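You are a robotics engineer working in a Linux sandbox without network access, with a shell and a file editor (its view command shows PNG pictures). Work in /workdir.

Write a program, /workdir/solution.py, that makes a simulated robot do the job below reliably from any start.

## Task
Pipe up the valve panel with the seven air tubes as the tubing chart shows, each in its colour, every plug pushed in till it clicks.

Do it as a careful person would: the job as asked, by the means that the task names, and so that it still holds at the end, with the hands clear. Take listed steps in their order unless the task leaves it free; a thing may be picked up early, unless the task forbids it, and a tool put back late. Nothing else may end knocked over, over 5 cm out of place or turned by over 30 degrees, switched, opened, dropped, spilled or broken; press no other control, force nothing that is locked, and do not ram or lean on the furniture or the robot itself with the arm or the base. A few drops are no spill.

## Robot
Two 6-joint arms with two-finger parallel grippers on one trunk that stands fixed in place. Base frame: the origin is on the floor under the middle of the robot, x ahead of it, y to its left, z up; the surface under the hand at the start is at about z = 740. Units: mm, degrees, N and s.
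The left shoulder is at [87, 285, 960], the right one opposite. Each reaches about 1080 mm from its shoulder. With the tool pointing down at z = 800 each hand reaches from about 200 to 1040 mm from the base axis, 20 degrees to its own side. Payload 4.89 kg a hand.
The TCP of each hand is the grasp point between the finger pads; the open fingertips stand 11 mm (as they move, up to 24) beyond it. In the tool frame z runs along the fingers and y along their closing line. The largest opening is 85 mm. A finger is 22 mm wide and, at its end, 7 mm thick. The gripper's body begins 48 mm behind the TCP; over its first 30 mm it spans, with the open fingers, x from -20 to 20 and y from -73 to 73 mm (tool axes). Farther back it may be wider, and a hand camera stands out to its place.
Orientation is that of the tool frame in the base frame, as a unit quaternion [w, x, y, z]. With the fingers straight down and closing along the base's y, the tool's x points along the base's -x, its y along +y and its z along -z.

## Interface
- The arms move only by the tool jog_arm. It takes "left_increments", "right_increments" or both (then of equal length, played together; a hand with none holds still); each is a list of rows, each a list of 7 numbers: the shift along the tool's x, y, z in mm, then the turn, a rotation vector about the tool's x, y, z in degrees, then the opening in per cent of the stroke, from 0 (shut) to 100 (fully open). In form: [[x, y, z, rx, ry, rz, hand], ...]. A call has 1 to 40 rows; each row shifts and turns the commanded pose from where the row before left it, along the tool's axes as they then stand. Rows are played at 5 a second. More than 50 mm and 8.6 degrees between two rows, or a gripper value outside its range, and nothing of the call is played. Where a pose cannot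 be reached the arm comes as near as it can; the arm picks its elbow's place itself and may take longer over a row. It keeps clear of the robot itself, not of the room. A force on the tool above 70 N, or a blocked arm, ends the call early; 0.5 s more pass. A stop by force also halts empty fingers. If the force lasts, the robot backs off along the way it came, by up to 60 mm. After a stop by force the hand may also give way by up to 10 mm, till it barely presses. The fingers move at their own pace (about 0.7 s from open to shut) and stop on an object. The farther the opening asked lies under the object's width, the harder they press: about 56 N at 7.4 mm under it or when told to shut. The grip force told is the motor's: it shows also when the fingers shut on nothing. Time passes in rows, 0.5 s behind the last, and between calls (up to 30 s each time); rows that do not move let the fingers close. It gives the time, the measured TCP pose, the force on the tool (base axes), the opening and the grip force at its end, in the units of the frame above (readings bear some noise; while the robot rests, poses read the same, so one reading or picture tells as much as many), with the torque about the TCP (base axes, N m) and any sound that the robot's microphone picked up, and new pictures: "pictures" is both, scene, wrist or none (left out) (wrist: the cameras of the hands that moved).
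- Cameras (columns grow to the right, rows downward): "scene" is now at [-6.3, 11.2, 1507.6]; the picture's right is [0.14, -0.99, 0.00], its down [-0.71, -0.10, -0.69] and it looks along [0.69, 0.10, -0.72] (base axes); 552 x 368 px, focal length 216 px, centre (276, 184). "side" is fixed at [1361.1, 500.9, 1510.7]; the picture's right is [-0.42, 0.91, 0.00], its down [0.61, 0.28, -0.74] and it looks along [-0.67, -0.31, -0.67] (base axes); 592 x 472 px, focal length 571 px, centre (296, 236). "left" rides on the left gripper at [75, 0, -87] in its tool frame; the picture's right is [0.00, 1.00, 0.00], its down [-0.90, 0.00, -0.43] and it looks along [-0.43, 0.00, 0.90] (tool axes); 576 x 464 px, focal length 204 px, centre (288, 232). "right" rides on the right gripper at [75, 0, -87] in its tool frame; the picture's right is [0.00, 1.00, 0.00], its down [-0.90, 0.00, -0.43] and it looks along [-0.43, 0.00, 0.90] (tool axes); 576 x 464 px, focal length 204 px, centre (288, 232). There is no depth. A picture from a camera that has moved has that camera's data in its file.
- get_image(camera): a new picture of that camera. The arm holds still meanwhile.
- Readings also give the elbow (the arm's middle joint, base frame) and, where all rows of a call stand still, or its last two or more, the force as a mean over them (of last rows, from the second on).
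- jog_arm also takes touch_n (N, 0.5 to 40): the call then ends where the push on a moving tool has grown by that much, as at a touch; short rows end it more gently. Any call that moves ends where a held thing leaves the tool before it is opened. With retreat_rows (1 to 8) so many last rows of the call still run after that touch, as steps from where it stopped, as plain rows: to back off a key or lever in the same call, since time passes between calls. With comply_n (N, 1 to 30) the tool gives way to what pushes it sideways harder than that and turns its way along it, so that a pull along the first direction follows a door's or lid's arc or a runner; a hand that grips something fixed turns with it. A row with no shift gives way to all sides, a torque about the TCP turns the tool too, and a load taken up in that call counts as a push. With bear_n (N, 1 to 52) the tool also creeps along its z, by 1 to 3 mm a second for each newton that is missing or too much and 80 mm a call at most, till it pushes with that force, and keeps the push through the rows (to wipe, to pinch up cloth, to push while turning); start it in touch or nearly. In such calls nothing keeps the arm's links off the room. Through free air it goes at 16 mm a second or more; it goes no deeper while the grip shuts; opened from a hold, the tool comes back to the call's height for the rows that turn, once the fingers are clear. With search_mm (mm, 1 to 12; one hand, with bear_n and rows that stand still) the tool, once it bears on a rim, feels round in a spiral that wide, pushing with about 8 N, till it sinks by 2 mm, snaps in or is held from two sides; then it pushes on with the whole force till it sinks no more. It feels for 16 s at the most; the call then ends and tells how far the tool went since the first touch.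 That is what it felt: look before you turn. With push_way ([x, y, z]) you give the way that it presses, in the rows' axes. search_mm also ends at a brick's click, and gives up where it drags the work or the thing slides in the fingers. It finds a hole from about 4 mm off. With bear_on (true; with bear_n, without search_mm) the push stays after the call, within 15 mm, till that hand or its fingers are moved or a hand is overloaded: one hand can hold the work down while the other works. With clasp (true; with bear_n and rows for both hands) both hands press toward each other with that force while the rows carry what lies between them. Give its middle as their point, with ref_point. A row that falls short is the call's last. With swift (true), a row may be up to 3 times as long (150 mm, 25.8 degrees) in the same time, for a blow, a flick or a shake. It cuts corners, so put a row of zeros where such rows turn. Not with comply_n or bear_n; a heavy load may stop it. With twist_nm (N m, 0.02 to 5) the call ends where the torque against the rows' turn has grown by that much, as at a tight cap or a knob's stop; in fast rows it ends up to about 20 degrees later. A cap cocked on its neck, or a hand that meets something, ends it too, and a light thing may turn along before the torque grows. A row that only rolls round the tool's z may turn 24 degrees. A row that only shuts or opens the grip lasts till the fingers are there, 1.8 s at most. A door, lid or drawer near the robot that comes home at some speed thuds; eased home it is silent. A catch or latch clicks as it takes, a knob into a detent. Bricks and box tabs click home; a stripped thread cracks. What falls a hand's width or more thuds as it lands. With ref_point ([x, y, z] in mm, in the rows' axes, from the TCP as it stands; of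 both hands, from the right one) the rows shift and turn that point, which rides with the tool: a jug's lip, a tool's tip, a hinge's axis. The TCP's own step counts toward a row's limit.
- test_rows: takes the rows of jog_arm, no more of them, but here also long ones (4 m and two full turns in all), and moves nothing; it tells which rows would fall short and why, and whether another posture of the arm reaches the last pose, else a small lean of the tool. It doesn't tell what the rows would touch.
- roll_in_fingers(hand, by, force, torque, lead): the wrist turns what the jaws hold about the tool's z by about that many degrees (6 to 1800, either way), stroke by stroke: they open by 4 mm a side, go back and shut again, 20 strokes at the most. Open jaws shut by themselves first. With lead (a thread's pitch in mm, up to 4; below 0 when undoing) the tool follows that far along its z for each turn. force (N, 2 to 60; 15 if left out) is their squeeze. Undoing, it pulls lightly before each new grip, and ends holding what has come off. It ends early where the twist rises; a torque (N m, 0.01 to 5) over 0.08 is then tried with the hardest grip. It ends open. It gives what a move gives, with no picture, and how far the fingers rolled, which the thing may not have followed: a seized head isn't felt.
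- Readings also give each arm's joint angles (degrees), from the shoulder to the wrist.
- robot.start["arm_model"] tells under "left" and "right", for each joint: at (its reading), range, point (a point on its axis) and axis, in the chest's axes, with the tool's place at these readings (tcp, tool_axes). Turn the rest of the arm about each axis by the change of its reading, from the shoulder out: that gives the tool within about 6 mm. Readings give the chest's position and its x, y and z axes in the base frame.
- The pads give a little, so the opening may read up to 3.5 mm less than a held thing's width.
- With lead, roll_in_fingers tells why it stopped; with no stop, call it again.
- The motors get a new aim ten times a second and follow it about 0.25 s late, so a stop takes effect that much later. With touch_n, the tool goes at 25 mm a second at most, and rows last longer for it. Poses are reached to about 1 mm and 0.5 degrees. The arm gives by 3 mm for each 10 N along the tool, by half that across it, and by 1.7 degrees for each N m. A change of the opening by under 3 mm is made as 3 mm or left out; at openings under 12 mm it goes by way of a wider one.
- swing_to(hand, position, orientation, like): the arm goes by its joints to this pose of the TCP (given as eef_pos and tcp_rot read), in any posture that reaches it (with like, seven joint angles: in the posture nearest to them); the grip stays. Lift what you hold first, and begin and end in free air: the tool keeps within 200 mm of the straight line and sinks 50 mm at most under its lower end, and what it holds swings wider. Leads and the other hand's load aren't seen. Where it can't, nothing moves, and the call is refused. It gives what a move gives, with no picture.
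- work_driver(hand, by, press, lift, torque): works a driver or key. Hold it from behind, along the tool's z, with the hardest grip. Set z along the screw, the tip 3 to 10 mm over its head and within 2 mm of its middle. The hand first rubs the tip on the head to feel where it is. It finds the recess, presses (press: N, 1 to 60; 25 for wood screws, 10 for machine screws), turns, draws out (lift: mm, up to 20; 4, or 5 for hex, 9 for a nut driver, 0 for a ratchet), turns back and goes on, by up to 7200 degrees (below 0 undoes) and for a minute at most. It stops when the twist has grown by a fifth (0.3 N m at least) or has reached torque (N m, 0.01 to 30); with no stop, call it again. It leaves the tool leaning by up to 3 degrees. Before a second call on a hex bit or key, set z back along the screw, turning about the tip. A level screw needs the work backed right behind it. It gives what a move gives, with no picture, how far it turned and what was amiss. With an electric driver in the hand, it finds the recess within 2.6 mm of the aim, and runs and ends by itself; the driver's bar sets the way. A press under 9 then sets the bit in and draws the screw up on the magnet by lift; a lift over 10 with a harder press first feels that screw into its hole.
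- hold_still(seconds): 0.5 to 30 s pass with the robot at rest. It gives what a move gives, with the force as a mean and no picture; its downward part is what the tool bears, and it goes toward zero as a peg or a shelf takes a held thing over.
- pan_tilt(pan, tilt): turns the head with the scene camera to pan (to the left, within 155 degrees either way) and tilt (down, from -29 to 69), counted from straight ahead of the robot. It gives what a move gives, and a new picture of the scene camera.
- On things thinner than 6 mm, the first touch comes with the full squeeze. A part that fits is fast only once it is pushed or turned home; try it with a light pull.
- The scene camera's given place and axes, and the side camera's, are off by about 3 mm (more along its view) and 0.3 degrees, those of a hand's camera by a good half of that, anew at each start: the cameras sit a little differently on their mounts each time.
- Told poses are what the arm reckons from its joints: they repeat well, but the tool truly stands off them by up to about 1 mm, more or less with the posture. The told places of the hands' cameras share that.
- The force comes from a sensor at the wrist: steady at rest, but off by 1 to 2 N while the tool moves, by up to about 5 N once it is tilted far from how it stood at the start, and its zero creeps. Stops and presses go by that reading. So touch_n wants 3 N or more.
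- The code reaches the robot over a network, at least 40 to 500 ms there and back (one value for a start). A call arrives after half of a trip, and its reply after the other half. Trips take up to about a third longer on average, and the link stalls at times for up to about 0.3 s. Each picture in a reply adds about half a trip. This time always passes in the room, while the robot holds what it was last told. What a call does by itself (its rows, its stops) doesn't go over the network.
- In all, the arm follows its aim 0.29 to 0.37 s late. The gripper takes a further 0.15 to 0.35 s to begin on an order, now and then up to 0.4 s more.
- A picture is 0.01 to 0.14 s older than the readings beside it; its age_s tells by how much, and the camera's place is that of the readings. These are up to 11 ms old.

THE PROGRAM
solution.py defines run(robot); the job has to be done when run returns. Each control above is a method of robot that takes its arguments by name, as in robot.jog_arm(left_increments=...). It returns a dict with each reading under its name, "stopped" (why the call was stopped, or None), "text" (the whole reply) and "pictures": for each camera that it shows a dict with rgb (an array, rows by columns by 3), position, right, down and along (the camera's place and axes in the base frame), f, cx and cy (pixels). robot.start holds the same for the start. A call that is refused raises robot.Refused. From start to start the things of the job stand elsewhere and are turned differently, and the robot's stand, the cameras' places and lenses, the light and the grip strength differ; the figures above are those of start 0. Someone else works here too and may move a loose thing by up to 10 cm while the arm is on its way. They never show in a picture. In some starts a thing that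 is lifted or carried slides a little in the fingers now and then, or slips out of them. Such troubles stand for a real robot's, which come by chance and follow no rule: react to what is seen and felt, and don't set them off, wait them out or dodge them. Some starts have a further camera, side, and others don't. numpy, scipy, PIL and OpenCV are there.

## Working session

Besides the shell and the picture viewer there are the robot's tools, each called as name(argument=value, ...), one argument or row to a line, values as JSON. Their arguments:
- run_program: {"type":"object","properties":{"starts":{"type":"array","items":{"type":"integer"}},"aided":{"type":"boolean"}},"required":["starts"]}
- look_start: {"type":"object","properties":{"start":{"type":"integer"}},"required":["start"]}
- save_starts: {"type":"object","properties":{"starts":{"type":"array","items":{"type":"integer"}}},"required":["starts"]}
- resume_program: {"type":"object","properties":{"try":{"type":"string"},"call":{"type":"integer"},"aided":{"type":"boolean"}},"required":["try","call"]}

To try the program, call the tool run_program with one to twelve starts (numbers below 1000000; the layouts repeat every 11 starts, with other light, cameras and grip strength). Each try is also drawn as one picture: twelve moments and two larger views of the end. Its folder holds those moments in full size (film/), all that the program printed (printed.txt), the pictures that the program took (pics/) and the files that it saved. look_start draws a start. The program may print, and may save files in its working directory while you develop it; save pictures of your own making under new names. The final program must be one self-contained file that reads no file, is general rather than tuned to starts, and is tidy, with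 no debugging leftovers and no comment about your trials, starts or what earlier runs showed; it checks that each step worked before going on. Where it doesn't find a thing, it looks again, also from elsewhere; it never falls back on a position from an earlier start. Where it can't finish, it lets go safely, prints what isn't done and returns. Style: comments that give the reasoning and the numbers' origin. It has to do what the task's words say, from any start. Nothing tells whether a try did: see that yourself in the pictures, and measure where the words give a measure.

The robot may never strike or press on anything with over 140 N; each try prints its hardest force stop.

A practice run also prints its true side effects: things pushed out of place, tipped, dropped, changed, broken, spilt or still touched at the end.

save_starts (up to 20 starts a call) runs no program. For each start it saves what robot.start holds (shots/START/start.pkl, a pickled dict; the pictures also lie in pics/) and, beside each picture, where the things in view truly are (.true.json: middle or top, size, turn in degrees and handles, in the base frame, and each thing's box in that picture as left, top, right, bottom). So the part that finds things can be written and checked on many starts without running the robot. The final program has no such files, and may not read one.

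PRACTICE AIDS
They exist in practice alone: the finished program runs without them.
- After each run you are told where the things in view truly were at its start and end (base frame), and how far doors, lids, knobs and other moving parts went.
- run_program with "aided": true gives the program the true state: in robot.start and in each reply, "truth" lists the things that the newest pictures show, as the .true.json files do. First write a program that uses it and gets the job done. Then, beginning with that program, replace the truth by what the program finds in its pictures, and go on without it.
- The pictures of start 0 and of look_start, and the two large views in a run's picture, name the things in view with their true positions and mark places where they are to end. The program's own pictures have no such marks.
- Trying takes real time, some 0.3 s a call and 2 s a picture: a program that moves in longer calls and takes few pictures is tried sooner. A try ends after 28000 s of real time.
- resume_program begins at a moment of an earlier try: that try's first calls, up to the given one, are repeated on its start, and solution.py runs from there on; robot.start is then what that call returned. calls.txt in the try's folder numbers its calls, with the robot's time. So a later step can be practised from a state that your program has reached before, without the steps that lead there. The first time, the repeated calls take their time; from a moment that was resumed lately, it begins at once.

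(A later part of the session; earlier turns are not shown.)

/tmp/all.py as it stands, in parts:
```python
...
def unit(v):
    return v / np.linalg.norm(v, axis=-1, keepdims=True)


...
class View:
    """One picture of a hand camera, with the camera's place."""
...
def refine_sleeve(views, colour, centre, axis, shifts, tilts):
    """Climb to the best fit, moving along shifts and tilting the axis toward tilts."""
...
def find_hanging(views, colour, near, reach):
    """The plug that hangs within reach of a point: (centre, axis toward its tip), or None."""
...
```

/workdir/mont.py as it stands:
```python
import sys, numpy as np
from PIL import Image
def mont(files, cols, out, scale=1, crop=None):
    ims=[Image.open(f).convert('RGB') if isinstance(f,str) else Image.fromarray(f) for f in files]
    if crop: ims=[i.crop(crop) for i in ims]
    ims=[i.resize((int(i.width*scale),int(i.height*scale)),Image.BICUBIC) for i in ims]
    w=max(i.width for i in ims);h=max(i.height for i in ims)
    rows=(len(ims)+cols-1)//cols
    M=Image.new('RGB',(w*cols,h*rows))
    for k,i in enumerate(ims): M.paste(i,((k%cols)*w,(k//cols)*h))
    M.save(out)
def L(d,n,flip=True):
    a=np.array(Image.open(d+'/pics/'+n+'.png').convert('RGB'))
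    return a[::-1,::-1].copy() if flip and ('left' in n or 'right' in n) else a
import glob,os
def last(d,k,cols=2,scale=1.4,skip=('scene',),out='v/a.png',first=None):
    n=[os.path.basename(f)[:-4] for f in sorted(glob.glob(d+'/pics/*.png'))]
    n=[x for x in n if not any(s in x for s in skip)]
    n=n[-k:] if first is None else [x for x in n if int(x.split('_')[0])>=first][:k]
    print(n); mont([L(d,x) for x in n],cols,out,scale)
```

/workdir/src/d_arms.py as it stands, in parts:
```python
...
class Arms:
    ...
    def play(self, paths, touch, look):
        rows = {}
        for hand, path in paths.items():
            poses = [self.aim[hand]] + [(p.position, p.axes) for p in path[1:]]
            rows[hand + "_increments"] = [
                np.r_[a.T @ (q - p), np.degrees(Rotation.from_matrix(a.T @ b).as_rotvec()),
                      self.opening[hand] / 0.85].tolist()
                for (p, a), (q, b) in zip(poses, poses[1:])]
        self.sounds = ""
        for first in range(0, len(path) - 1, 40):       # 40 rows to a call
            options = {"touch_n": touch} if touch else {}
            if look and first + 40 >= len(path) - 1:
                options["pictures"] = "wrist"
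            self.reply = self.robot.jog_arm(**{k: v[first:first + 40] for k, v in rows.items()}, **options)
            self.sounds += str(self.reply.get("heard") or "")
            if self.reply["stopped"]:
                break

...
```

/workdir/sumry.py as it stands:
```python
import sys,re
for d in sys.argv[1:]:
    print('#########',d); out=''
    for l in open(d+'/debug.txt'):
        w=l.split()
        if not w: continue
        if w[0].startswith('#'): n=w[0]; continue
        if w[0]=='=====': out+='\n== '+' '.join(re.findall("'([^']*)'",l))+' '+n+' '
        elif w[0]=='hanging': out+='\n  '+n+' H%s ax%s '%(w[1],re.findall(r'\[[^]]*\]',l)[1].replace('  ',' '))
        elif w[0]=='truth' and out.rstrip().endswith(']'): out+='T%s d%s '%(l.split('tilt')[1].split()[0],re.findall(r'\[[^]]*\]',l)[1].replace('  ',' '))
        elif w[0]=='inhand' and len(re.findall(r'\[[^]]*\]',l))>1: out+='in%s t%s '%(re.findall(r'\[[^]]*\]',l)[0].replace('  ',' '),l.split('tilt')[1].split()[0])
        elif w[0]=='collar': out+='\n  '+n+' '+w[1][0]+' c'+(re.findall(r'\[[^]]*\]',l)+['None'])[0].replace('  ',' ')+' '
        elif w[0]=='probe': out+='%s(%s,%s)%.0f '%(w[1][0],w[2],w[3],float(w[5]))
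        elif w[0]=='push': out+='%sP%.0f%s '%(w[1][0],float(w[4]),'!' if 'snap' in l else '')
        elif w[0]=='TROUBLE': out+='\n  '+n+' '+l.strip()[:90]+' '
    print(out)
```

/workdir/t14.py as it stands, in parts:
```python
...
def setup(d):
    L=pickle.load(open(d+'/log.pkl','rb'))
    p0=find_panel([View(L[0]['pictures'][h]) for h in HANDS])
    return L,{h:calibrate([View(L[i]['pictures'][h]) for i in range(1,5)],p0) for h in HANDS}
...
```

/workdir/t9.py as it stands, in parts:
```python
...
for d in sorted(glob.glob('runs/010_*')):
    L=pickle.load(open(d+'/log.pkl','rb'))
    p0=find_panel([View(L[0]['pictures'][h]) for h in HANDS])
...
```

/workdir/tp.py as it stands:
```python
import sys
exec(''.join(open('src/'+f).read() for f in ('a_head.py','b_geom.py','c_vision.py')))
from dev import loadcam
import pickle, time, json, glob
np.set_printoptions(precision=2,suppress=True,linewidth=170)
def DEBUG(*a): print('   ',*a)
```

```bash
cd /workdir && python sumry.py runs/012_start6 runs/012_start9 | cut -c1-330; grep -B7 -A1 "TROUBLE a hand" runs/012_start6/debug.txt runs/012_start9/debug.txt -h | cut -c1-150; grep -B14 "did not shut" runs/012_start1/debug.txt | cut -c1-150
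```

```text
######### runs/012_start6

== TEAL SHUT 3B #4 
  #14 H0.83 ax[ 5.1 -14.1 -55.3] 
  #18 H0.63 ax[ 1.3 -1.5 -57.3] 
  #22 H0.9 ax[ -1. -10.8 -56.3] T2 d[-0.8 1.7 0.7] 
  #33 H0.93 ax[ -0.1 15.9 -55.1] T12 d[-0.4 1.6 -3.2] 
  #40 l c[-0.5 0.5 0. ] in[-1.6 0.2 -1. ] t6 
  #40 r c[0. 0.1 0. ] in[-0.4 0.1 3.8] t4 l(0,0)2 l(2.5,0)6 r(0,0)2 r(2.5,0)-2 r(-2.5,0)-2 r(5,0)-2 r(-5,0)-2 r(0,2.5)2 r(0,-2.5)-1 r(7.5,0)-1 r(-7.5,0)-2 
  #61 TROUBLE the plug does not go into 3B 
  #71 H0.91 ax[ -6.3 15.6 -54.8] T13 d[-0.2 0.3 -3.3] 
  #78 l c[-0.4 0.6 0. ] in[-2.2 0.2 -1.5] t6 
  #78 r c[0.6 0.2 0. ] in[-0.8 0.2 2. ] t1 l(0,0)2 l(2.5,0)5 r(0,0)4 lP8 lP9 lP10 lP17! rP10 rP14 rP13 rP13 rP13 rP15 r(2.5,0)5 rP6 rP6 rP10 rP10 rP10 rP11 r(-2.5,0)6 rP6 rP6 rP7 rP7 rP6 rP7 r(5,0)7 rP7 rP7 rP16 rP20 rP19 rP19! 
== TEAL OPEN 3A #129 
  #140 H0.93 ax[ -2.5  9.8 -56.4] 
  #151 H0.95 ax[ -1.2 -13.6 -55.7] 
  #158 l c[-0.7 0.7 0. ] 
  #158 r c[-0.3 -0.1 0. ] l(0,0)5 r(0,0)1 r(2.5,0)0 r(-2.5,0)1 r(5,0)1 r(-5,0)1 r(0,2.5)5 lP14! rP6 rP12 rP17 rP20 rP20 rP20 r(0,-2.5)8 rP8 rP8 rP7 rP8 rP8 rP8 r(7.5,0)8 rP8 rP8 rP8 rP8 rP7 rP7 r(-7.5,0)8 rP8 rP8 rP9 rP9 rP7 rP7 
  #210 TROUBLE the plug does not go into 3A 
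  #220 H0.88 ax[ 0.9 33.3 -46.6] 
  #227 l cNone 
  #227 r c[-0.2 -0.2 0. ] l(0,0)1 l(2.5,0)5 r(0,0)-2 r(2.5,0)-2 r(-2.5,0)-2 r(5,0)-2 r(-5,0)-2 r(0,2.5)4 lP14! rP9 rP10 rP9 rP12 rP11 rP12 
  #252 TROUBLE a hand fell 16 mm short of its aim 
  #255 TROUBLE a hand fell 12 mm short of its aim 
######### runs/012_start9

== TEAL SHUT 3B #4 
  #14 H0.89 ax[ -0.3 -10. -56.4] T3 d[0.4 1.9 1.8] 
  #25 H0.96 ax[ 0.6 14.1 -55.5] T10 d[ 0.7 -0.4 -1.8] 
  #32 l c[-0.9 0.4 0. ] in[-5.6 0.5 -2.1] t9 
  #32 r c[ 0.2 -0.1 0. ] in[-0.3 0.2 0.9] t5 l(0,0)2 l(2.5,0)2 l(-2.5,0)9 r(0,0)0 r(2.5,0)4 lP15 lP15 lP15 lP16 lP15 lP16 l(5,0)4 lP5 lP7 lP18 lP18 lP12 lP21 l(-5,0)10 lP19 lP20 lP18 lP18 lP23 lP23 l(0,2.5)10 lP17 lP17 lP18 lP18 lP17 lP18 l(0,-2.5)11 lP17 lP18 lP18 lP18 lP22 lP22 l(7.5,0)10 lP22 lP22 lP21 lP22 lP22 lP22 l(-7.5,0
  #109 TROUBLE the plug does not go into TEAL SHUT 
  #112 TROUBLE a hand fell 7 mm short of its aim 
  #122 H0.88 ax[ -7.1 -16.2 -54.5] T14 d[1.4 1.6 0.7] 
  #129 l c[-0.7 0.8 0. ] in[-0.4 1.1 -0.3] t6 
  #129 r c[-0.5 -0.2 0. ] in[-0.3 0.6 1. ] t6 l(0,0)5 r(0,0)0 r(2.5,0)4 lP8 lP11 lP14! rP5 rP5 rP16! 
== TEAL OPEN 3A #145 
  #156 H0.92 ax[ -1.  7.5 -56.8] T1 d[ 0.2 -0.7 -0.8] 
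  #167 H0.95 ax[ -0.3 -15.9 -55. ] T8 d[0.5 2.2 0.9] 
  #174 l c[-0.6 0.3 0. ] in[-0.5 0.1 -0.2] t7 
  #174 r c[-0.2 0.  0. ] in[-1.2 -0.4 0.3] t6 l(0,0)-0 l(2.5,0)3 r(0,0)1 r(2.5,0)5 lP5 lP6 lP14! rP6 rP6 rP12 rP17! 
  #193 TROUBLE a hand fell 6 mm short of its aim 
== 2A BLACK OPEN #196 
  #207 H0.96 ax[ -0.5  7.9 -56.7] 
  #218 H0.94 ax[ -0.2 -16.5 -54.9] 
  #225 l c[-0.8 -0.1 0. ] 
  #225 r c[0.2 0. 0. ] l(0,0)-1 l(2.5,0)3 l(-2.5,0)-1 l(5,0)-0 l(-5,0)-1 l(0,2.5)-1 l(0,-2.5)-1 l(7.5,0)-1 l(-7.5,0)9 r(0,0)1 r(2.5,0)5 lP12 lP13 lP14 lP14 lP13 lP14 
  #254 TROUBLE the plug does not go into 2A 
      push right 40 depth 11.54 
#249 495.4 press:723 R [835.2 -39.2 832. ] err [-2.2 -1.  -4.3] az 0 ln 28.0 F [-5.5, -1.1, -11.8] gap 12.8  
#250 497.3 press:723 R [835.2 -39.1 831.9] err [-2.2 -0.9 38.6] az 0 ln 28.0 F [-7.9, -2.4, -0.7] gap 12.8  stopped in row 6 (right hand): TOUCH; the 
      push right 30 depth 11.41 
#251 499.3 press:723 R [835.8 -38.9 831. ] err [-1.6 -0.7 37.7] az 0 ln 28.0 F [-7.3, -2.7, -2.1] gap 12.8  stopped in row 7 (right hand): TOUCH; the 
      push right 40 depth 12.31 
#252 500.9 holes:736 R [832.1 -39.7 831.3] err [  0.    3.5 -15.5] az 0 ln 35.3 F [-0.8, 8.2, -28.1] gap 12.8  
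      TROUBLE a hand fell 16 mm short of its aim
#254 503.1 recover:805 L [906.9  52.4 853.4] err [1.7 0.5 0.1] az -60 ln 42.0 F [-0.4, 0.3, 2.0] gap 12.8 pop 
#254 503.1 recover:805 R [833.  -43.1 873.1] err [ 0.9 -3.4 15.3] az 0 ln 35.3 F [0.7, 0.2, -2.8] gap 12.8 pop 
#255 506.7 recover:808 L [788.8 111.1 886.3] err [ 1.1  0.2 -2. ] az -60 ln 42.2 F [0.2, 0.1, 0.7] gap 12.8  
#255 506.7 recover:808 R [715.7  14.2 904.4] err [ 0.3 -2.5 11.6] az -0 ln 36.6 F [0.9, 0.6, -2.5] gap 12.8  
      TROUBLE a hand fell 12 mm short of its aim
--
#109 225.5 press:723 L [896.8  30.6 811.5] err [ 0.3  1.  26.4] az -60 ln 49.0 F [-0.1, 3.2, 2.8] gap 12.5  stopped in row 5 (left hand): TOUCH; the c
      push left 40 depth 23.62 
      TROUBLE the plug does not go into TEAL SHUT
#111 228.3 recover:805 L [895.7  30.5 850.7] err [-1.1 -0.1 -1.6] az -60 ln 49.0 F [0.8, 0.4, -1.0] gap 12.5  
#111 228.3 recover:805 R [833.8 -74.1 864. ] err [0.3 0.7 6.7] az 10 ln 35.0 F [2.2, 0.8, -1.9] gap 12.9  
#112 231.9 recover:808 L [783.8  77.4 881.1] err [-2.3  1.4 -6.2] az -61 ln 44.1 F [1.5, 0.1, -0.4] gap 12.5  
#112 231.9 recover:808 R [714.4 -18.1 897.1] err [ 0.  -0.2  4.8] az 10 ln 35.4 F [1.8, 0.3, -2.0] gap 12.9  
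      TROUBLE a hand fell 7 mm short of its aim
#114 234.4 recover:805 L [784.4  77.3 852.3] err [ 0.6 -0.1 -0. ] az -61 ln 44.1 F [0.7, -0.1, 0.4] gap 12.5  
--
      push right 30 depth 12.17 
#190 394.9 press:723 R [828.6 -39.6 824.3] err [ 0.5  0.4 32.8] az 0 ln 42.0 F [0.3, 0.5, 1.5] gap 12.9 snap stopped in row 8 (right hand): TOUCH; the
      push right 40 depth 17.17 snap
#191 396.7 withdraw:763 L [902.5  55.2 822.5] err [ 0.2 -0.4  0.2] az -60 ln 48.8 F [1.0, 0.9, 0.2] gap 22.4  
#191 396.7 withdraw:763 R [829.3 -39.8 823.3] err [ 0.7 -0.2 -1. ] az 0 ln 43.0 F [3.0, 0.9, -1.4] gap 22.0  
#193 408.2 withdraw:769 L [809.6 217.6 986.5] err [ 0.5 -0.7  0.1] az -60 ln 48.7 F [1.1, 0.3, -0.4] gap 22.4  
#193 408.2 withdraw:769 R [671.5 -40.9 983.8] err [-3.8 -1.2 -4.7] az -0 ln 44.6 F [2.7, 0.7, -1.8] gap 22.0  
      TROUBLE a hand fell 6 mm short of its aim
#195 409.4 withdraw:763 L [809.7 217.6 986.6] err [ 0.4 -0.4  0.2] az -60 ln 48.7 F [1.2, 0.4, -0.3] gap 22.4  
#330 742.4 withdraw:769 L [ 585.4 -105.5  985.2] err [ 1.4  0.5 -1.3] az -0 ln 41.9 F [2.0, -0.3, -2.8] gap 22.4  
#330 742.4 withdraw:769 R [ 736.  -333.5  992.2] err [-1.5 -0.8  4.9] az 55 ln 35.6 F [0.3, 1.0, -0.2] gap 22.4  
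      ===== yellow [('RED SHUT', -60, 33), ('1B', -3, 35)]
#332 746.2 choose:576 L [639.4 236.2 985. ] err [ 1.2  0.7 -1.5] az -0 ln 5.0 F [0.6, -0.6, -1.1] gap 22.4  
#332 746.2 choose:576 R [ 638.  -343.9  987.3] err [ 0.2 -0.2  0. ] az 0 ln 5.1 F [0.3, -0.3, 0.0] gap 22.4  
      lying yellow 0.76 [ 668.1 -110.5  746. ] 95.27 0.82 0.0 0.28 True 3.85
      lying yellow 0.67 [ 669.2 -120.6  746. ] 100.23 0.97 0.79 0.32 True 4.54
      lying yellow 0.86 [ 668.1 -110.1  746.8] 92.86 0.84 0.03 0.29 True 3.78
#333 752.1 pick:598 R [ 668.5 -109.9  844.2] err [0.4 0.2 0.4] az -87 ln 0.1 F [0.0, -0.3, 0.2] gap 27.3  
      lying yellow 0.98 [ 668.  -109.7  746.8] 94.77 0.69 0.0 0.15 True 3.12
#334 754.0 pick:609 R [ 667.8 -109.9  782.4] err [-0.2 -0.2  0.6] az -85 ln 0.0 F [-1.1, 0.1, 2.0] gap 27.3  
#335 755.9 pick:610 R [ 667.6 -110.   771.2] err [-0.4 -0.3 11.4] az -85 ln 0.0 F [-0.7, -0.3, 1.3] gap 27.3  stopped in row 6 (right hand): TOUCH; th
#336 757.6 pick:611 R [ 668.5 -109.9  775.6] err [0.9 0.1 4.4] az -85 ln 0.0 F [-0.6, -0.1, 8.9] gap 0.0  
#337 760.2 pick:613 R [ 668.  -109.7  771.3] err [-0.5  0.2 -4.3] az -85 ln 0.1 F [-0.4, -0.2, 0.6] gap 26.8  
      TROUBLE the fingers did not shut on the sleeve alone
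```

```bash
cd /workdir && cat > show.py <<'E'
import sys,pickle,numpy as np,cv2
from mont import mont
# usage: show.py run cols scale  idx:cam[:crop] ...
L=pickle.load(open('runs/'+sys.argv[1]+'/log.pkl','rb')); ims=[]
for a in sys.argv[4:]:
    k,c,*cr=a.split(':'); c={'l':'left','r':'right','s':'side'}[c]; k=int(k)
    while c not in L[k].get('pictures',{}): k+=1
    im=L[k]['pictures'][c]['rgb']
    if c!='side': im=im[::-1,::-1]
    if cr: im=cv2.resize(im[140:300,188:388].copy(),(576,464),interpolation=cv2.INTER_CUBIC)
    im=im.copy(); cv2.putText(im,'%d %s'%(k,c),(5,15),0,.5,(255,0,0)); ims.append(im)
mont(ims,int(sys.argv[2]),'v/a.png',float(sys.argv[3]))
E
python show.py 012_start1 3 1 129:s 132:s 131:l:c 174:s 175:l:c 211:l:c 268:l:c 131:l 131:r
```

```text
(no output)
```

View /workdir/v/a.png

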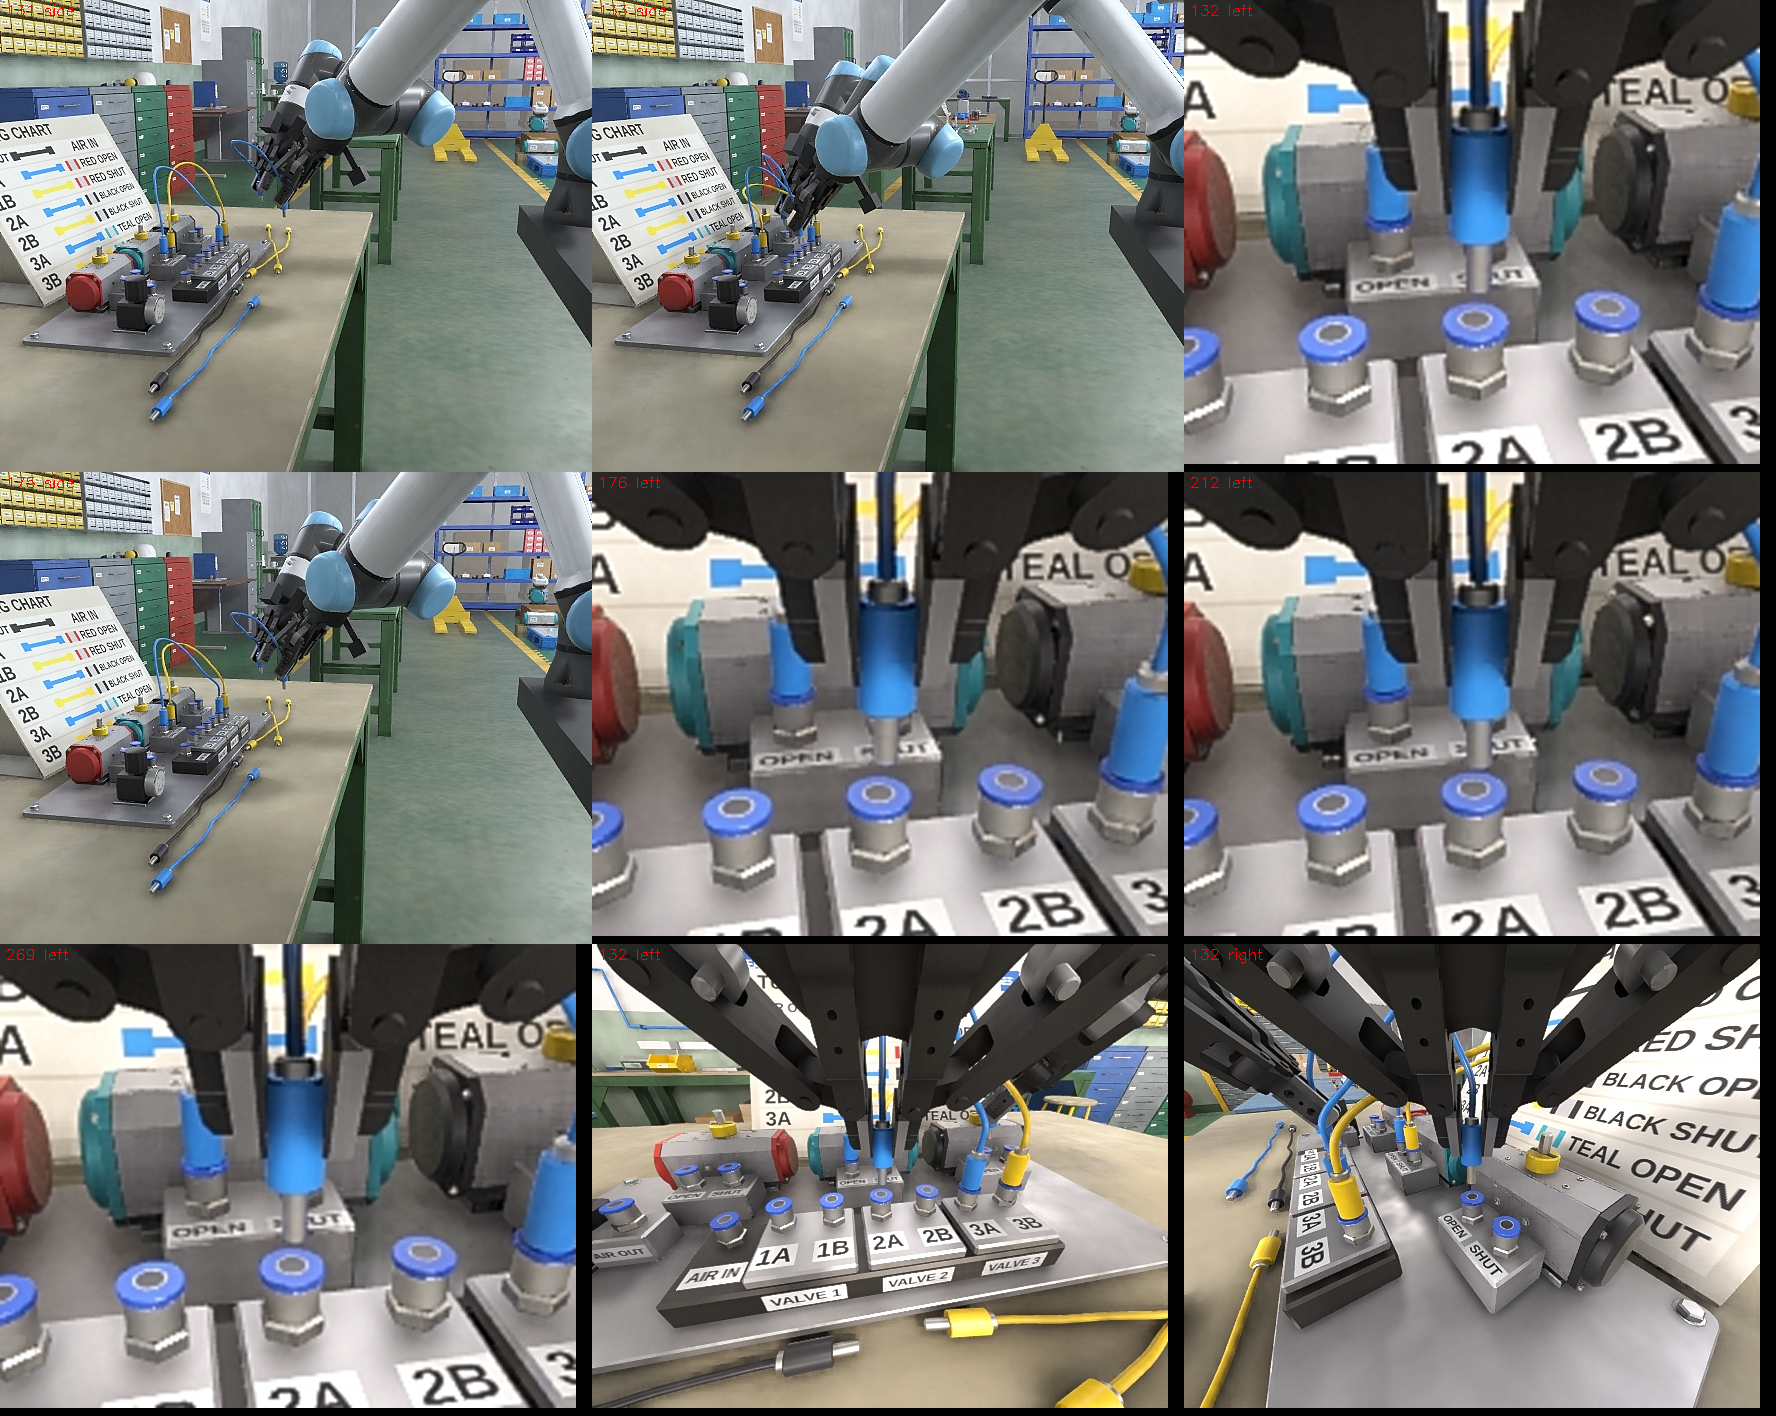

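```bash
cd /workdir && cat > hang.py <<'E'
from t14 import *
def cases(dirs):
    for d in dirs:
        L,C=setup(d); col=None; looks=[]
        for l in open(d+'/debug.txt'):
            w=l.split()
            if w[0]=='=====': col=w[1]
            if w[0][0]=='#' and 'take_hanging' in w[2] and 'ln 2' in l and 'gap 8' in l: looks.append((int(w[0][1:]),{'L':'left','R':'right'}[w[3]]))
            if w[0]=='hanging' and looks:
                h=looks[-1][1]; ks=[k for k,_ in looks[-3:]]; looks=[]
                c=np.array(re.findall(r'\[([^]]*)\]',l)[0].split(),float)
                T=[t for t in L[ks[-1]].get('truth',[]) if t['name']==col+' tube plug' and np.linalg.norm(t['centre']-c)<25]
                yield dict(d=d,ks=ks,h=h,col=col,near=c,T=T[0] if T else None,pics=[L[k]['pictures'][h] for k in ks],mount=C[h][1],panel=(C[h][0].origin,C[h][0].yaw))
if __name__=='__main__':
    pickle.dump(list(cases(sys.argv[1:])),open('v/hang.pkl','wb'))
E
python hang.py runs/012_start*; cat > t18.py <<'E'
from t14 import *
def square_up(views,colour,centre,axis):
    for _ in range(2):
        across=np.array([unit(np.cross(axis,centre-v.position)) for v in views])
        fits=[refine_sleeve([v],colour,centre,axis,a,a) for v,a in zip(views,across)]
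        A=np.r_[across,[axis]]
        d=np.array([[(c-centre)@a,x@a] for (_,c,x),a in zip(fits,across)]+[[0,0]])
        s=np.linalg.lstsq(A,d,rcond=None)[0]
        centre,axis=centre+s[:,0],unit(axis+s[:,1])
        res=(A@s-d)[:3]
        centre=refine_sleeve(views,colour,centre,axis,axis,[])[1]
    return centre,axis,res
for c in pickle.load(open('v/hang.pkl','rb')):
    if not c['T']: continue
    vs=[View(p,c['mount']) for p in c['pics']]
    f=find_hanging(vs,c['col'],c['near'],21)
    ce,ax,res=square_up(vs,c['col'],*f)
    print(c['d'][-2:],c['ks'][0],c['h'][0],c['col'][:3],'T',c['T']['tilt'],'old',(f[1][:2]*57.3).round(1),'new',(ax[:2]*57.3).round(1),'|%.1f|'%np.degrees(np.arccos(-ax[2])),'d',(c['T']['centre']-ce-7*ax).round(1),'res %.2f %.1f'%(res[1,0],res[1,1]*57.3))
E
python t18.py; python - <<'E'
import pickle
L=pickle.load(open('/workdir/runs/012_start6/log.pkl','rb'))
print(L[250]['stopped']); print(L[252]['text'][:300])
last=None
for i,o in enumerate(L):
    for t in o.get('truth',[]):
        if t['name']=='yellow tube plug' and abs(t['centre'][1]+73)<6 and abs(t['centre'][0]-838)<6 and t['centre']!=last: last=t['centre']; print(i,last,t['tilt'],end='; ')
print([(i,o['heard']) for i,o in enumerate(L) if o.get('heard')])
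E
```

```text
t1 12 l yel T 2 old [-0.5 -8.7] new [-1.3 -1.3] |1.9| d [0.7 0.6 0.2] res 0.04 -0.0
t1 23 r yel T 9 old [ 0.6 13.7] new [-0.4  8.5] |8.5| d [ 0.3  0.1 -0.5] res 0.00 -0.2
t1 56 r blu T 2 old [-0.5 11.8] new [-0.7  5.4] |5.4| d [ 0.4 -0.8  0.5] res 0.10 1.1
t1 67 l blu T 10 old [ -1.1 -14.2] new [-1.3 -9.7] |9.8| d [ 0.5  0.9 -1.2] res 0.21 -0.3
t1 123 l blu T 9 old [ -1.4 -13. ] new [ -1.4 -10.2] |10.3| d [ 0.9  1.8 -0.4] res 0.00 -0.0
t1 249 r blu T 2 old [-1.7  6.5] new [-2.2  2.4] |3.2| d [ 0.4  1.2 -1.1] res 0.00 -0.1
t1 260 l blu T 9 old [ -0.9 -14.4] new [ -0.6 -11.4] |11.5| d [ 0.3  0.8 -0.4] res 0.00 0.6
t1 296 l yel T 1 old [-0.6 -7.9] new [-1.7 -0.9] |1.9| d [0.9 0.7 0.1] res 0.03 0.5
t1 307 r yel T 9 old [-0.3 13.7] new [-0.8  7.8] |7.8| d [-0.1  0.3 -0.5] res -0.15 1.3
t2 56 r blu T 3 old [0.6 8.8] new [-0.3 -0.6] |0.7| d [ 0.8 -0.3 -1.7] res 0.07 0.9
t2 67 l blu T 9 old [  0.4 -14.2] new [ -0.1 -10. ] |10.0| d [ 0.9 -0.5 -0.6] res 0.27 -0.2
t2 168 r blu T 33 old [ 0.  32.1] new [-1.  30.4] |32.0| d [ 0.9 -0.4 -1.5] res 0.00 -0.8
t2 194 r blu T 1 old [-0.9  7.7] new [-0.7  0.9] |1.2| d [ 0.5 -0.3 -0.7] res -0.15 0.6
t2 233 l yel T 2 old [-0.9 -7.5] new [-0.8 -2.4] |2.5| d [ 0.6 -0.5 -0. ] res 0.27 -0.4
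t2 244 r yel T 9 old [ 0.  12.2] new [-0.8  8.7] |8.8| d [ 0.8  0.3 -2.3] res -0.04 0.2
t2 266 r yel T 10 old [ 0.  14.7] new [-0.8 10.2] |10.3| d [-0.7 -2.   0.6] res 0.55 0.3
t2 270 r yel T 10 old [ 0.  13.3] new [-0.1 10.4] |10.4| d [-0.1 -0.5 -0.3] res -0.15 -0.2
t2 297 l yel T 3 old [ 0.  -8.8] new [ 0.2 -3.6] |3.7| d [ 0.2 -0.7 -0.2] res -0.11 0.3
t2 308 r yel T 9 old [ 0.  12.9] new [-0.7  9.9] |10.0| d [ 0.8 -0.9 -1.4] res -0.04 -0.2
t2 322 r yel T 10 old [ 1.4 13.6] new [ 0.7 10.1] |10.2| d [ 0.9 -0.3 -1.3] res 0.19 0.9
t2 359 r blu T 2 old [-0.9  6.1] new [-1.2  2.3] |2.6| d [ 0.6 -1.  -1.5] res -0.16 0.4
t2 370 l blu T 8 old [  0.6 -12.3] new [ 0.2 -8.4] |8.4| d [ 0.2  0.7 -0.6] res 0.00 -0.0
t2 401 r bla T 2 old [-4.4  8.3] new [-3.7  2.9] |4.7| d [ 0.9 -0.9 -2.5] res 0.59 1.6
t2 412 l bla T 10 old [ -2.4 -30.5] new [11.9 -8.7] |14.9| d [-2.3  0.1 -3. ] res -0.14 -2.0
t6 16 l yel T 2 old [ 1.  -1.8] new [16.6 -4.3] |17.4| d [-0.6 -8.1 -9.1] res 0.07 25.7
t6 20 l yel T 2 old [ -1.4 -10.4] new [-1.9 -2.5] |3.2| d [-0.8  0.2 -0.2] res -0.19 0.5
t6 31 r yel T 12 old [ 0.  15.9] new [-0.9 12.2] |12.3| d [-0.3  2.2 -3.6] res -0.14 0.0
t6 69 r yel T 13 old [-6.4 15.5] new [-6.  10.8] |12.5| d [-0.2  1.2 -3.8] res 0.35 -2.1
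t9 12 l yel T 3 old [  0.5 -10.1] new [-1.6 -0.5] |1.7| d [0.5 0.4 0.9] res 0.19 -0.3
t9 23 r yel T 10 old [ 0.8 14.4] new [-0.2 10.7] |10.8| d [ 0.8  0.1 -2.1] res 0.00 -0.6
t9 120 l yel T 14 old [ -7.4 -15.9] new [ -9.1 -13. ] |16.1| d [1.6 1.3 0.6] res 0.26 -1.7
t9 154 r blu T 1 old [-0.5  7.6] new [-1.3  0.6] |1.4| d [ 0.4  0.4 -1.6] res -0.04 0.1
t9 165 l blu T 8 old [ -0.9 -15.9] new [ -1.3 -12.5] |12.6| d [0.6 1.6 0.5] res -0.11 -0.0
stopped in row 6 (right hand): the force on the tool changed by as much as was asked; the commanded pose now lies on the row's line, as far along as the tool got
time: 500.9
left_eef_pos: [905.3, 51.9, 823.9]
left_tcp_rot: [0.312, 0.467, 0.807, -0.183]
left_contact_force: [-7.5, 2.5, 0.9]
left_ft_torque: [0.11, 0.28, -0.03]
left_finger_gap: 12.8
left_gripper_force: 52.5
left_joint angles: [6.8, 60.5, 0.0, 62.7, 151.6, 57.1, -44.8]
left_elbow: [425.8, 369.0, 
40 [839.0, -75.0, 825.0] 4; 41 [838.0, -75.0, 825.0] 4; 43 [838.0, -74.0, 825.0] 4; 44 [838.0, -75.0, 825.0] 4; 45 [839.0, -73.0, 812.0] 4; 46 [841.0, -74.0, 818.0] 4; 47 [841.0, -74.0, 816.0] 4; 48 [837.0, -75.0, 819.0] 5; 49 [836.0, -75.0, 816.0] 4; 52 [834.0, -75.0, 819.0] 5; 53 [834.0, -75.0, 816.0] 5; 54 [838.0, -72.0, 818.0] 5; 55 [840.0, -73.0, 812.0] 5; 56 [839.0, -77.0, 818.0] 6; 57 [840.0, -77.0, 816.0] 5; 78 [837.0, -75.0, 827.0] 1; 80 [837.0, -75.0, 828.0] 1; 81 [837.0, -75.0, 827.0] 1; 82 [837.0, -75.0, 828.0] 1; 83 [838.0, -73.0, 812.0] 1; 89 [839.0, -73.0, 807.0] 2; 90 [839.0, -73.0, 806.0] 2; 91 [837.0, -73.0, 806.0] 3; 92 [837.0, -74.0, 806.0] 2; 93 [838.0, -74.0, 806.0] 2; 94 [839.0, -73.0, 807.0] 3; 97 [841.0, -75.0, 826.0] 5; 98 [841.0, -75.0, 816.0] 4; 101 [836.0, -74.0, 814.0] 10; 102 [835.0, -74.0, 812.0] 9; 103 [836.0, -74.0, 812.0] 8; 104 [840.0, -73.0, 813.0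] 7; 105 [840.0, -73.0, 811.0] 7; 107 [835.0, -75.0, 824.0] 0; 108 [835.0, -75.0, 816.0] 1; 111 [837.0, -74.0, 816.0] 9; 113 [838.0, -74.0, 816.0] 9; 117 [843.0, -74.0, 829.0] 7; 118 [843.0, -74.0, 816.0] 8; 121 [839.0, -74.0, 815.0] 3; 122 [839.0, -73.0, 808.0] 3; 123 [838.0, -73.0, 804.0] 2; [(88, 'snap'), (126, 'snap'), (172, 'snap'), (212, 'pop'), (243, 'snap'), (254, 'pop')]
```

```bash
cd /workdir && cat > frc.py <<'E'
import pickle,sys,numpy as np
L=pickle.load(open('/workdir/runs/'+sys.argv[1]+'/log.pkl','rb')); h=sys.argv[2]
tags={int(l.split()[0][1:]):l.split()[2]+l.split()[3] for l in open('/workdir/runs/'+sys.argv[1]+'/debug.txt') if l[0]=='#'}
for i in range(int(sys.argv[3]),int(sys.argv[4])+1):
    o=L[i]
    if h+'_eef_pos' not in o: continue
    p=np.array(o[h+'_eef_pos']); T=[t for t in o.get('truth',[]) if 'plug' in t['name'] and np.linalg.norm(t['centre']-p)<45]
    T=min(T,key=lambda t:np.linalg.norm(t['centre']-p+[0,0,22])) if T else None
    print(i,tags.get(i),p,'F',o[h+'_contact_force'],'T',o[h+'_ft_torque'],o[h+'_finger_gap'],o[h+'_gripper_force'],T and (T['centre'],T['tilt'],'dz %.1f'%(p[2]-T['centre'][2])),o.get('heard') or '')
E
python frc.py 012_start6 right 78 96;  python frc.py 012_start6 left 78 88; sed -n 83,92p runs/012_start6/calls.txt | cut -c1-200
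```

```text
78 plug_in:702R [830.9 -76.4 853.8] F [0.5, 0.2, -1.9] T [-0.02, -0.12, -0.04] 12.8 52.8 ([837.0, -75.0, 827.0], 1, 'dz 26.8') 
80 press:723L [830.5 -76.2 854.2] F [0.1, -0.2, -2.2] T [0.03, -0.19, -0.02] 12.8 52.5 ([837.0, -75.0, 828.0], 1, 'dz 26.2') 
81 holes:736L [830.7 -76.1 853.9] F [0.3, -0.2, -2.3] T [0.04, -0.17, -0.01] 12.8 52.7 ([837.0, -75.0, 827.0], 1, 'dz 26.9') 
82 press:723L [830.6 -76.2 854. ] F [0.3, 0.0, -2.2] T [0.0, -0.16, -0.03] 12.8 52.6 ([837.0, -75.0, 828.0], 1, 'dz 26.0') 
83 press:723R [832.  -74.5 838.3] F [0.9, 3.6, 5.5] T [0.21, -0.17, 0.03] 12.8 52.9 ([838.0, -73.0, 812.0], 1, 'dz 26.3') 
84 press:723L [831.9 -74.5 838.3] F [-1.9, -0.6, -0.3] T [0.03, 0.01, 0.02] 12.8 52.3 ([838.0, -73.0, 812.0], 1, 'dz 26.3') 
85 press:723L [832.  -74.4 838.4] F [-1.3, -0.5, -0.6] T [0.02, -0.01, 0.01] 12.8 51.8 ([838.0, -73.0, 812.0], 1, 'dz 26.4') 
86 press:723L [832.  -74.5 838.4] F [-2.3, -0.5, 0.8] T [0.02, 0.05, 0.01] 12.8 52.8 ([838.0, -73.0, 812.0], 1, 'dz 26.4') 
87 press:723L [832.  -74.4 838.4] F [-1.5, -0.2, 0.8] T [0.01, -0.02, 0.0] 12.8 53.2 ([838.0, -73.0, 812.0], 1, 'dz 26.4') 
88 press:723L [832.  -74.4 838.5] F [-1.6, -0.1, 1.3] T [-0.03, 0.09, -0.03] 12.8 52.4 ([838.0, -73.0, 812.0], 1, 'dz 26.5') snap
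89 press:723R [831.9 -74.5 832.6] F [-1.5, 0.0, -1.2] T [-0.03, -0.13, 0.0] 12.8 52.5 ([839.0, -73.0, 807.0], 2, 'dz 25.6') 
90 press:723R [832.5 -74.7 829.1] F [1.9, 0.5, -1.5] T [0.04, -0.28, 0.06] 12.8 52.5 ([839.0, -73.0, 806.0], 2, 'dz 23.1') 
91 press:723R [829.3 -75.1 828.7] F [10.7, 4.6, -12.3] T [0.1, -0.08, -0.01] 12.8 52.5 ([837.0, -73.0, 806.0], 3, 'dz 22.7') 
92 press:723R [828.9 -75.4 828.5] F [5.7, 3.0, -1.7] T [0.06, -0.26, -0.01] 12.8 52.5 ([837.0, -74.0, 806.0], 2, 'dz 22.5') 
93 press:723R [828.8 -75.5 828.3] F [-0.3, -0.2, -0.6] T [0.0, -0.1, -0.01] 12.8 52.4 ([838.0, -74.0, 806.0], 2, 'dz 22.3') 
94 press:723R [835.6 -74.4 830.1] F [-3.6, 2.5, -10.8] T [0.0, -0.13, 0.02] 12.8 52.7 ([839.0, -73.0, 807.0], 3, 'dz 23.1') 
95 press:723R [835.5 -74.5 830.1] F [-5.1, 1.4, 1.2] T [0.0, -0.01, -0.02] 12.8 52.6 ([839.0, -73.0, 807.0], 2, 'dz 23.1') 
96 press:723R [836.1 -74.4 828.4] F [-2.6, 2.0, -0.7] T [0.03, -0.13, 0.03] 12.8 52.8 ([839.0, -73.0, 807.0], 3, 'dz 21.4') 
78 plug_in:702R [905.   18.9 849.4] F [-0.7, 0.4, 1.8] T [0.15, 0.03, 0.04] 12.8 53.2 ([908.0, 13.0, 827.0], 6, 'dz 22.4') 
80 press:723L [904.8  18.8 836.3] F [-2.6, 1.2, 14.3] T [0.18, 0.21, -0.01] 12.8 52.9 ([908.0, 14.0, 814.0], 6, 'dz 22.3') 
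81 holes:736L [905.9  17.1 843. ] F [-0.2, 0.5, 1.5] T [0.14, 0.06, 0.02] 12.8 52.8 ([909.0, 12.0, 820.0], 6, 'dz 23.0') 
82 press:723L [906.1  16.6 833. ] F [-0.6, -0.8, 8.0] T [0.09, 0.13, 0.02] 12.8 52.3 ([909.0, 11.0, 811.0], 6, 'dz 22.0') 
83 press:723R [906.   16.6 833. ] F [-0.4, -0.8, 7.9] T [0.07, 0.08, 0.03] 12.8 52.5 ([909.0, 11.0, 811.0], 6, 'dz 22.0') 
84 press:723L [905.4  17.6 830.3] F [-4.5, 1.6, 2.7] T [-0.08, 0.01, 0.01] 12.8 51.9 ([909.0, 12.0, 808.0], 4, 'dz 22.3') 
85 press:723L [905.4  18.  829.2] F [-4.2, 0.7, 2.8] T [-0.02, -0.09, -0.05] 12.8 52.7 ([908.0, 12.0, 807.0], 3, 'dz 22.2') 
86 press:723L [903.2  21.2 828.6] F [1.4, 0.0, -0.7] T [0.24, 0.06, 0.06] 12.8 51.9 ([908.0, 13.0, 807.0], 2, 'dz 21.6') 
87 press:723L [903.3  21.3 827.6] F [0.2, -0.1, 3.9] T [0.27, 0.08, 0.09] 12.8 52.8 ([908.0, 13.0, 806.0], 2, 'dz 21.6') 
88 press:723L [903.5  20.4 820.7] F [0.9, -0.7, 5.0] T [0.19, 0.08, 0.02] 12.8 52.7 ([908.0, 13.0, 800.0], 0, 'dz 20.7') snap
83 172.3 s jog_arm
84 174.2 s jog_arm
85 176.4 s jog_arm
86 177.3 s jog_arm
87 179.2 s jog_arm
88 181.5 s jog_arm
89 183.5 s jog_arm
90 185.7 s jog_arm
91 186.8 s jog_arm
92 188.9 s jog_arm
```

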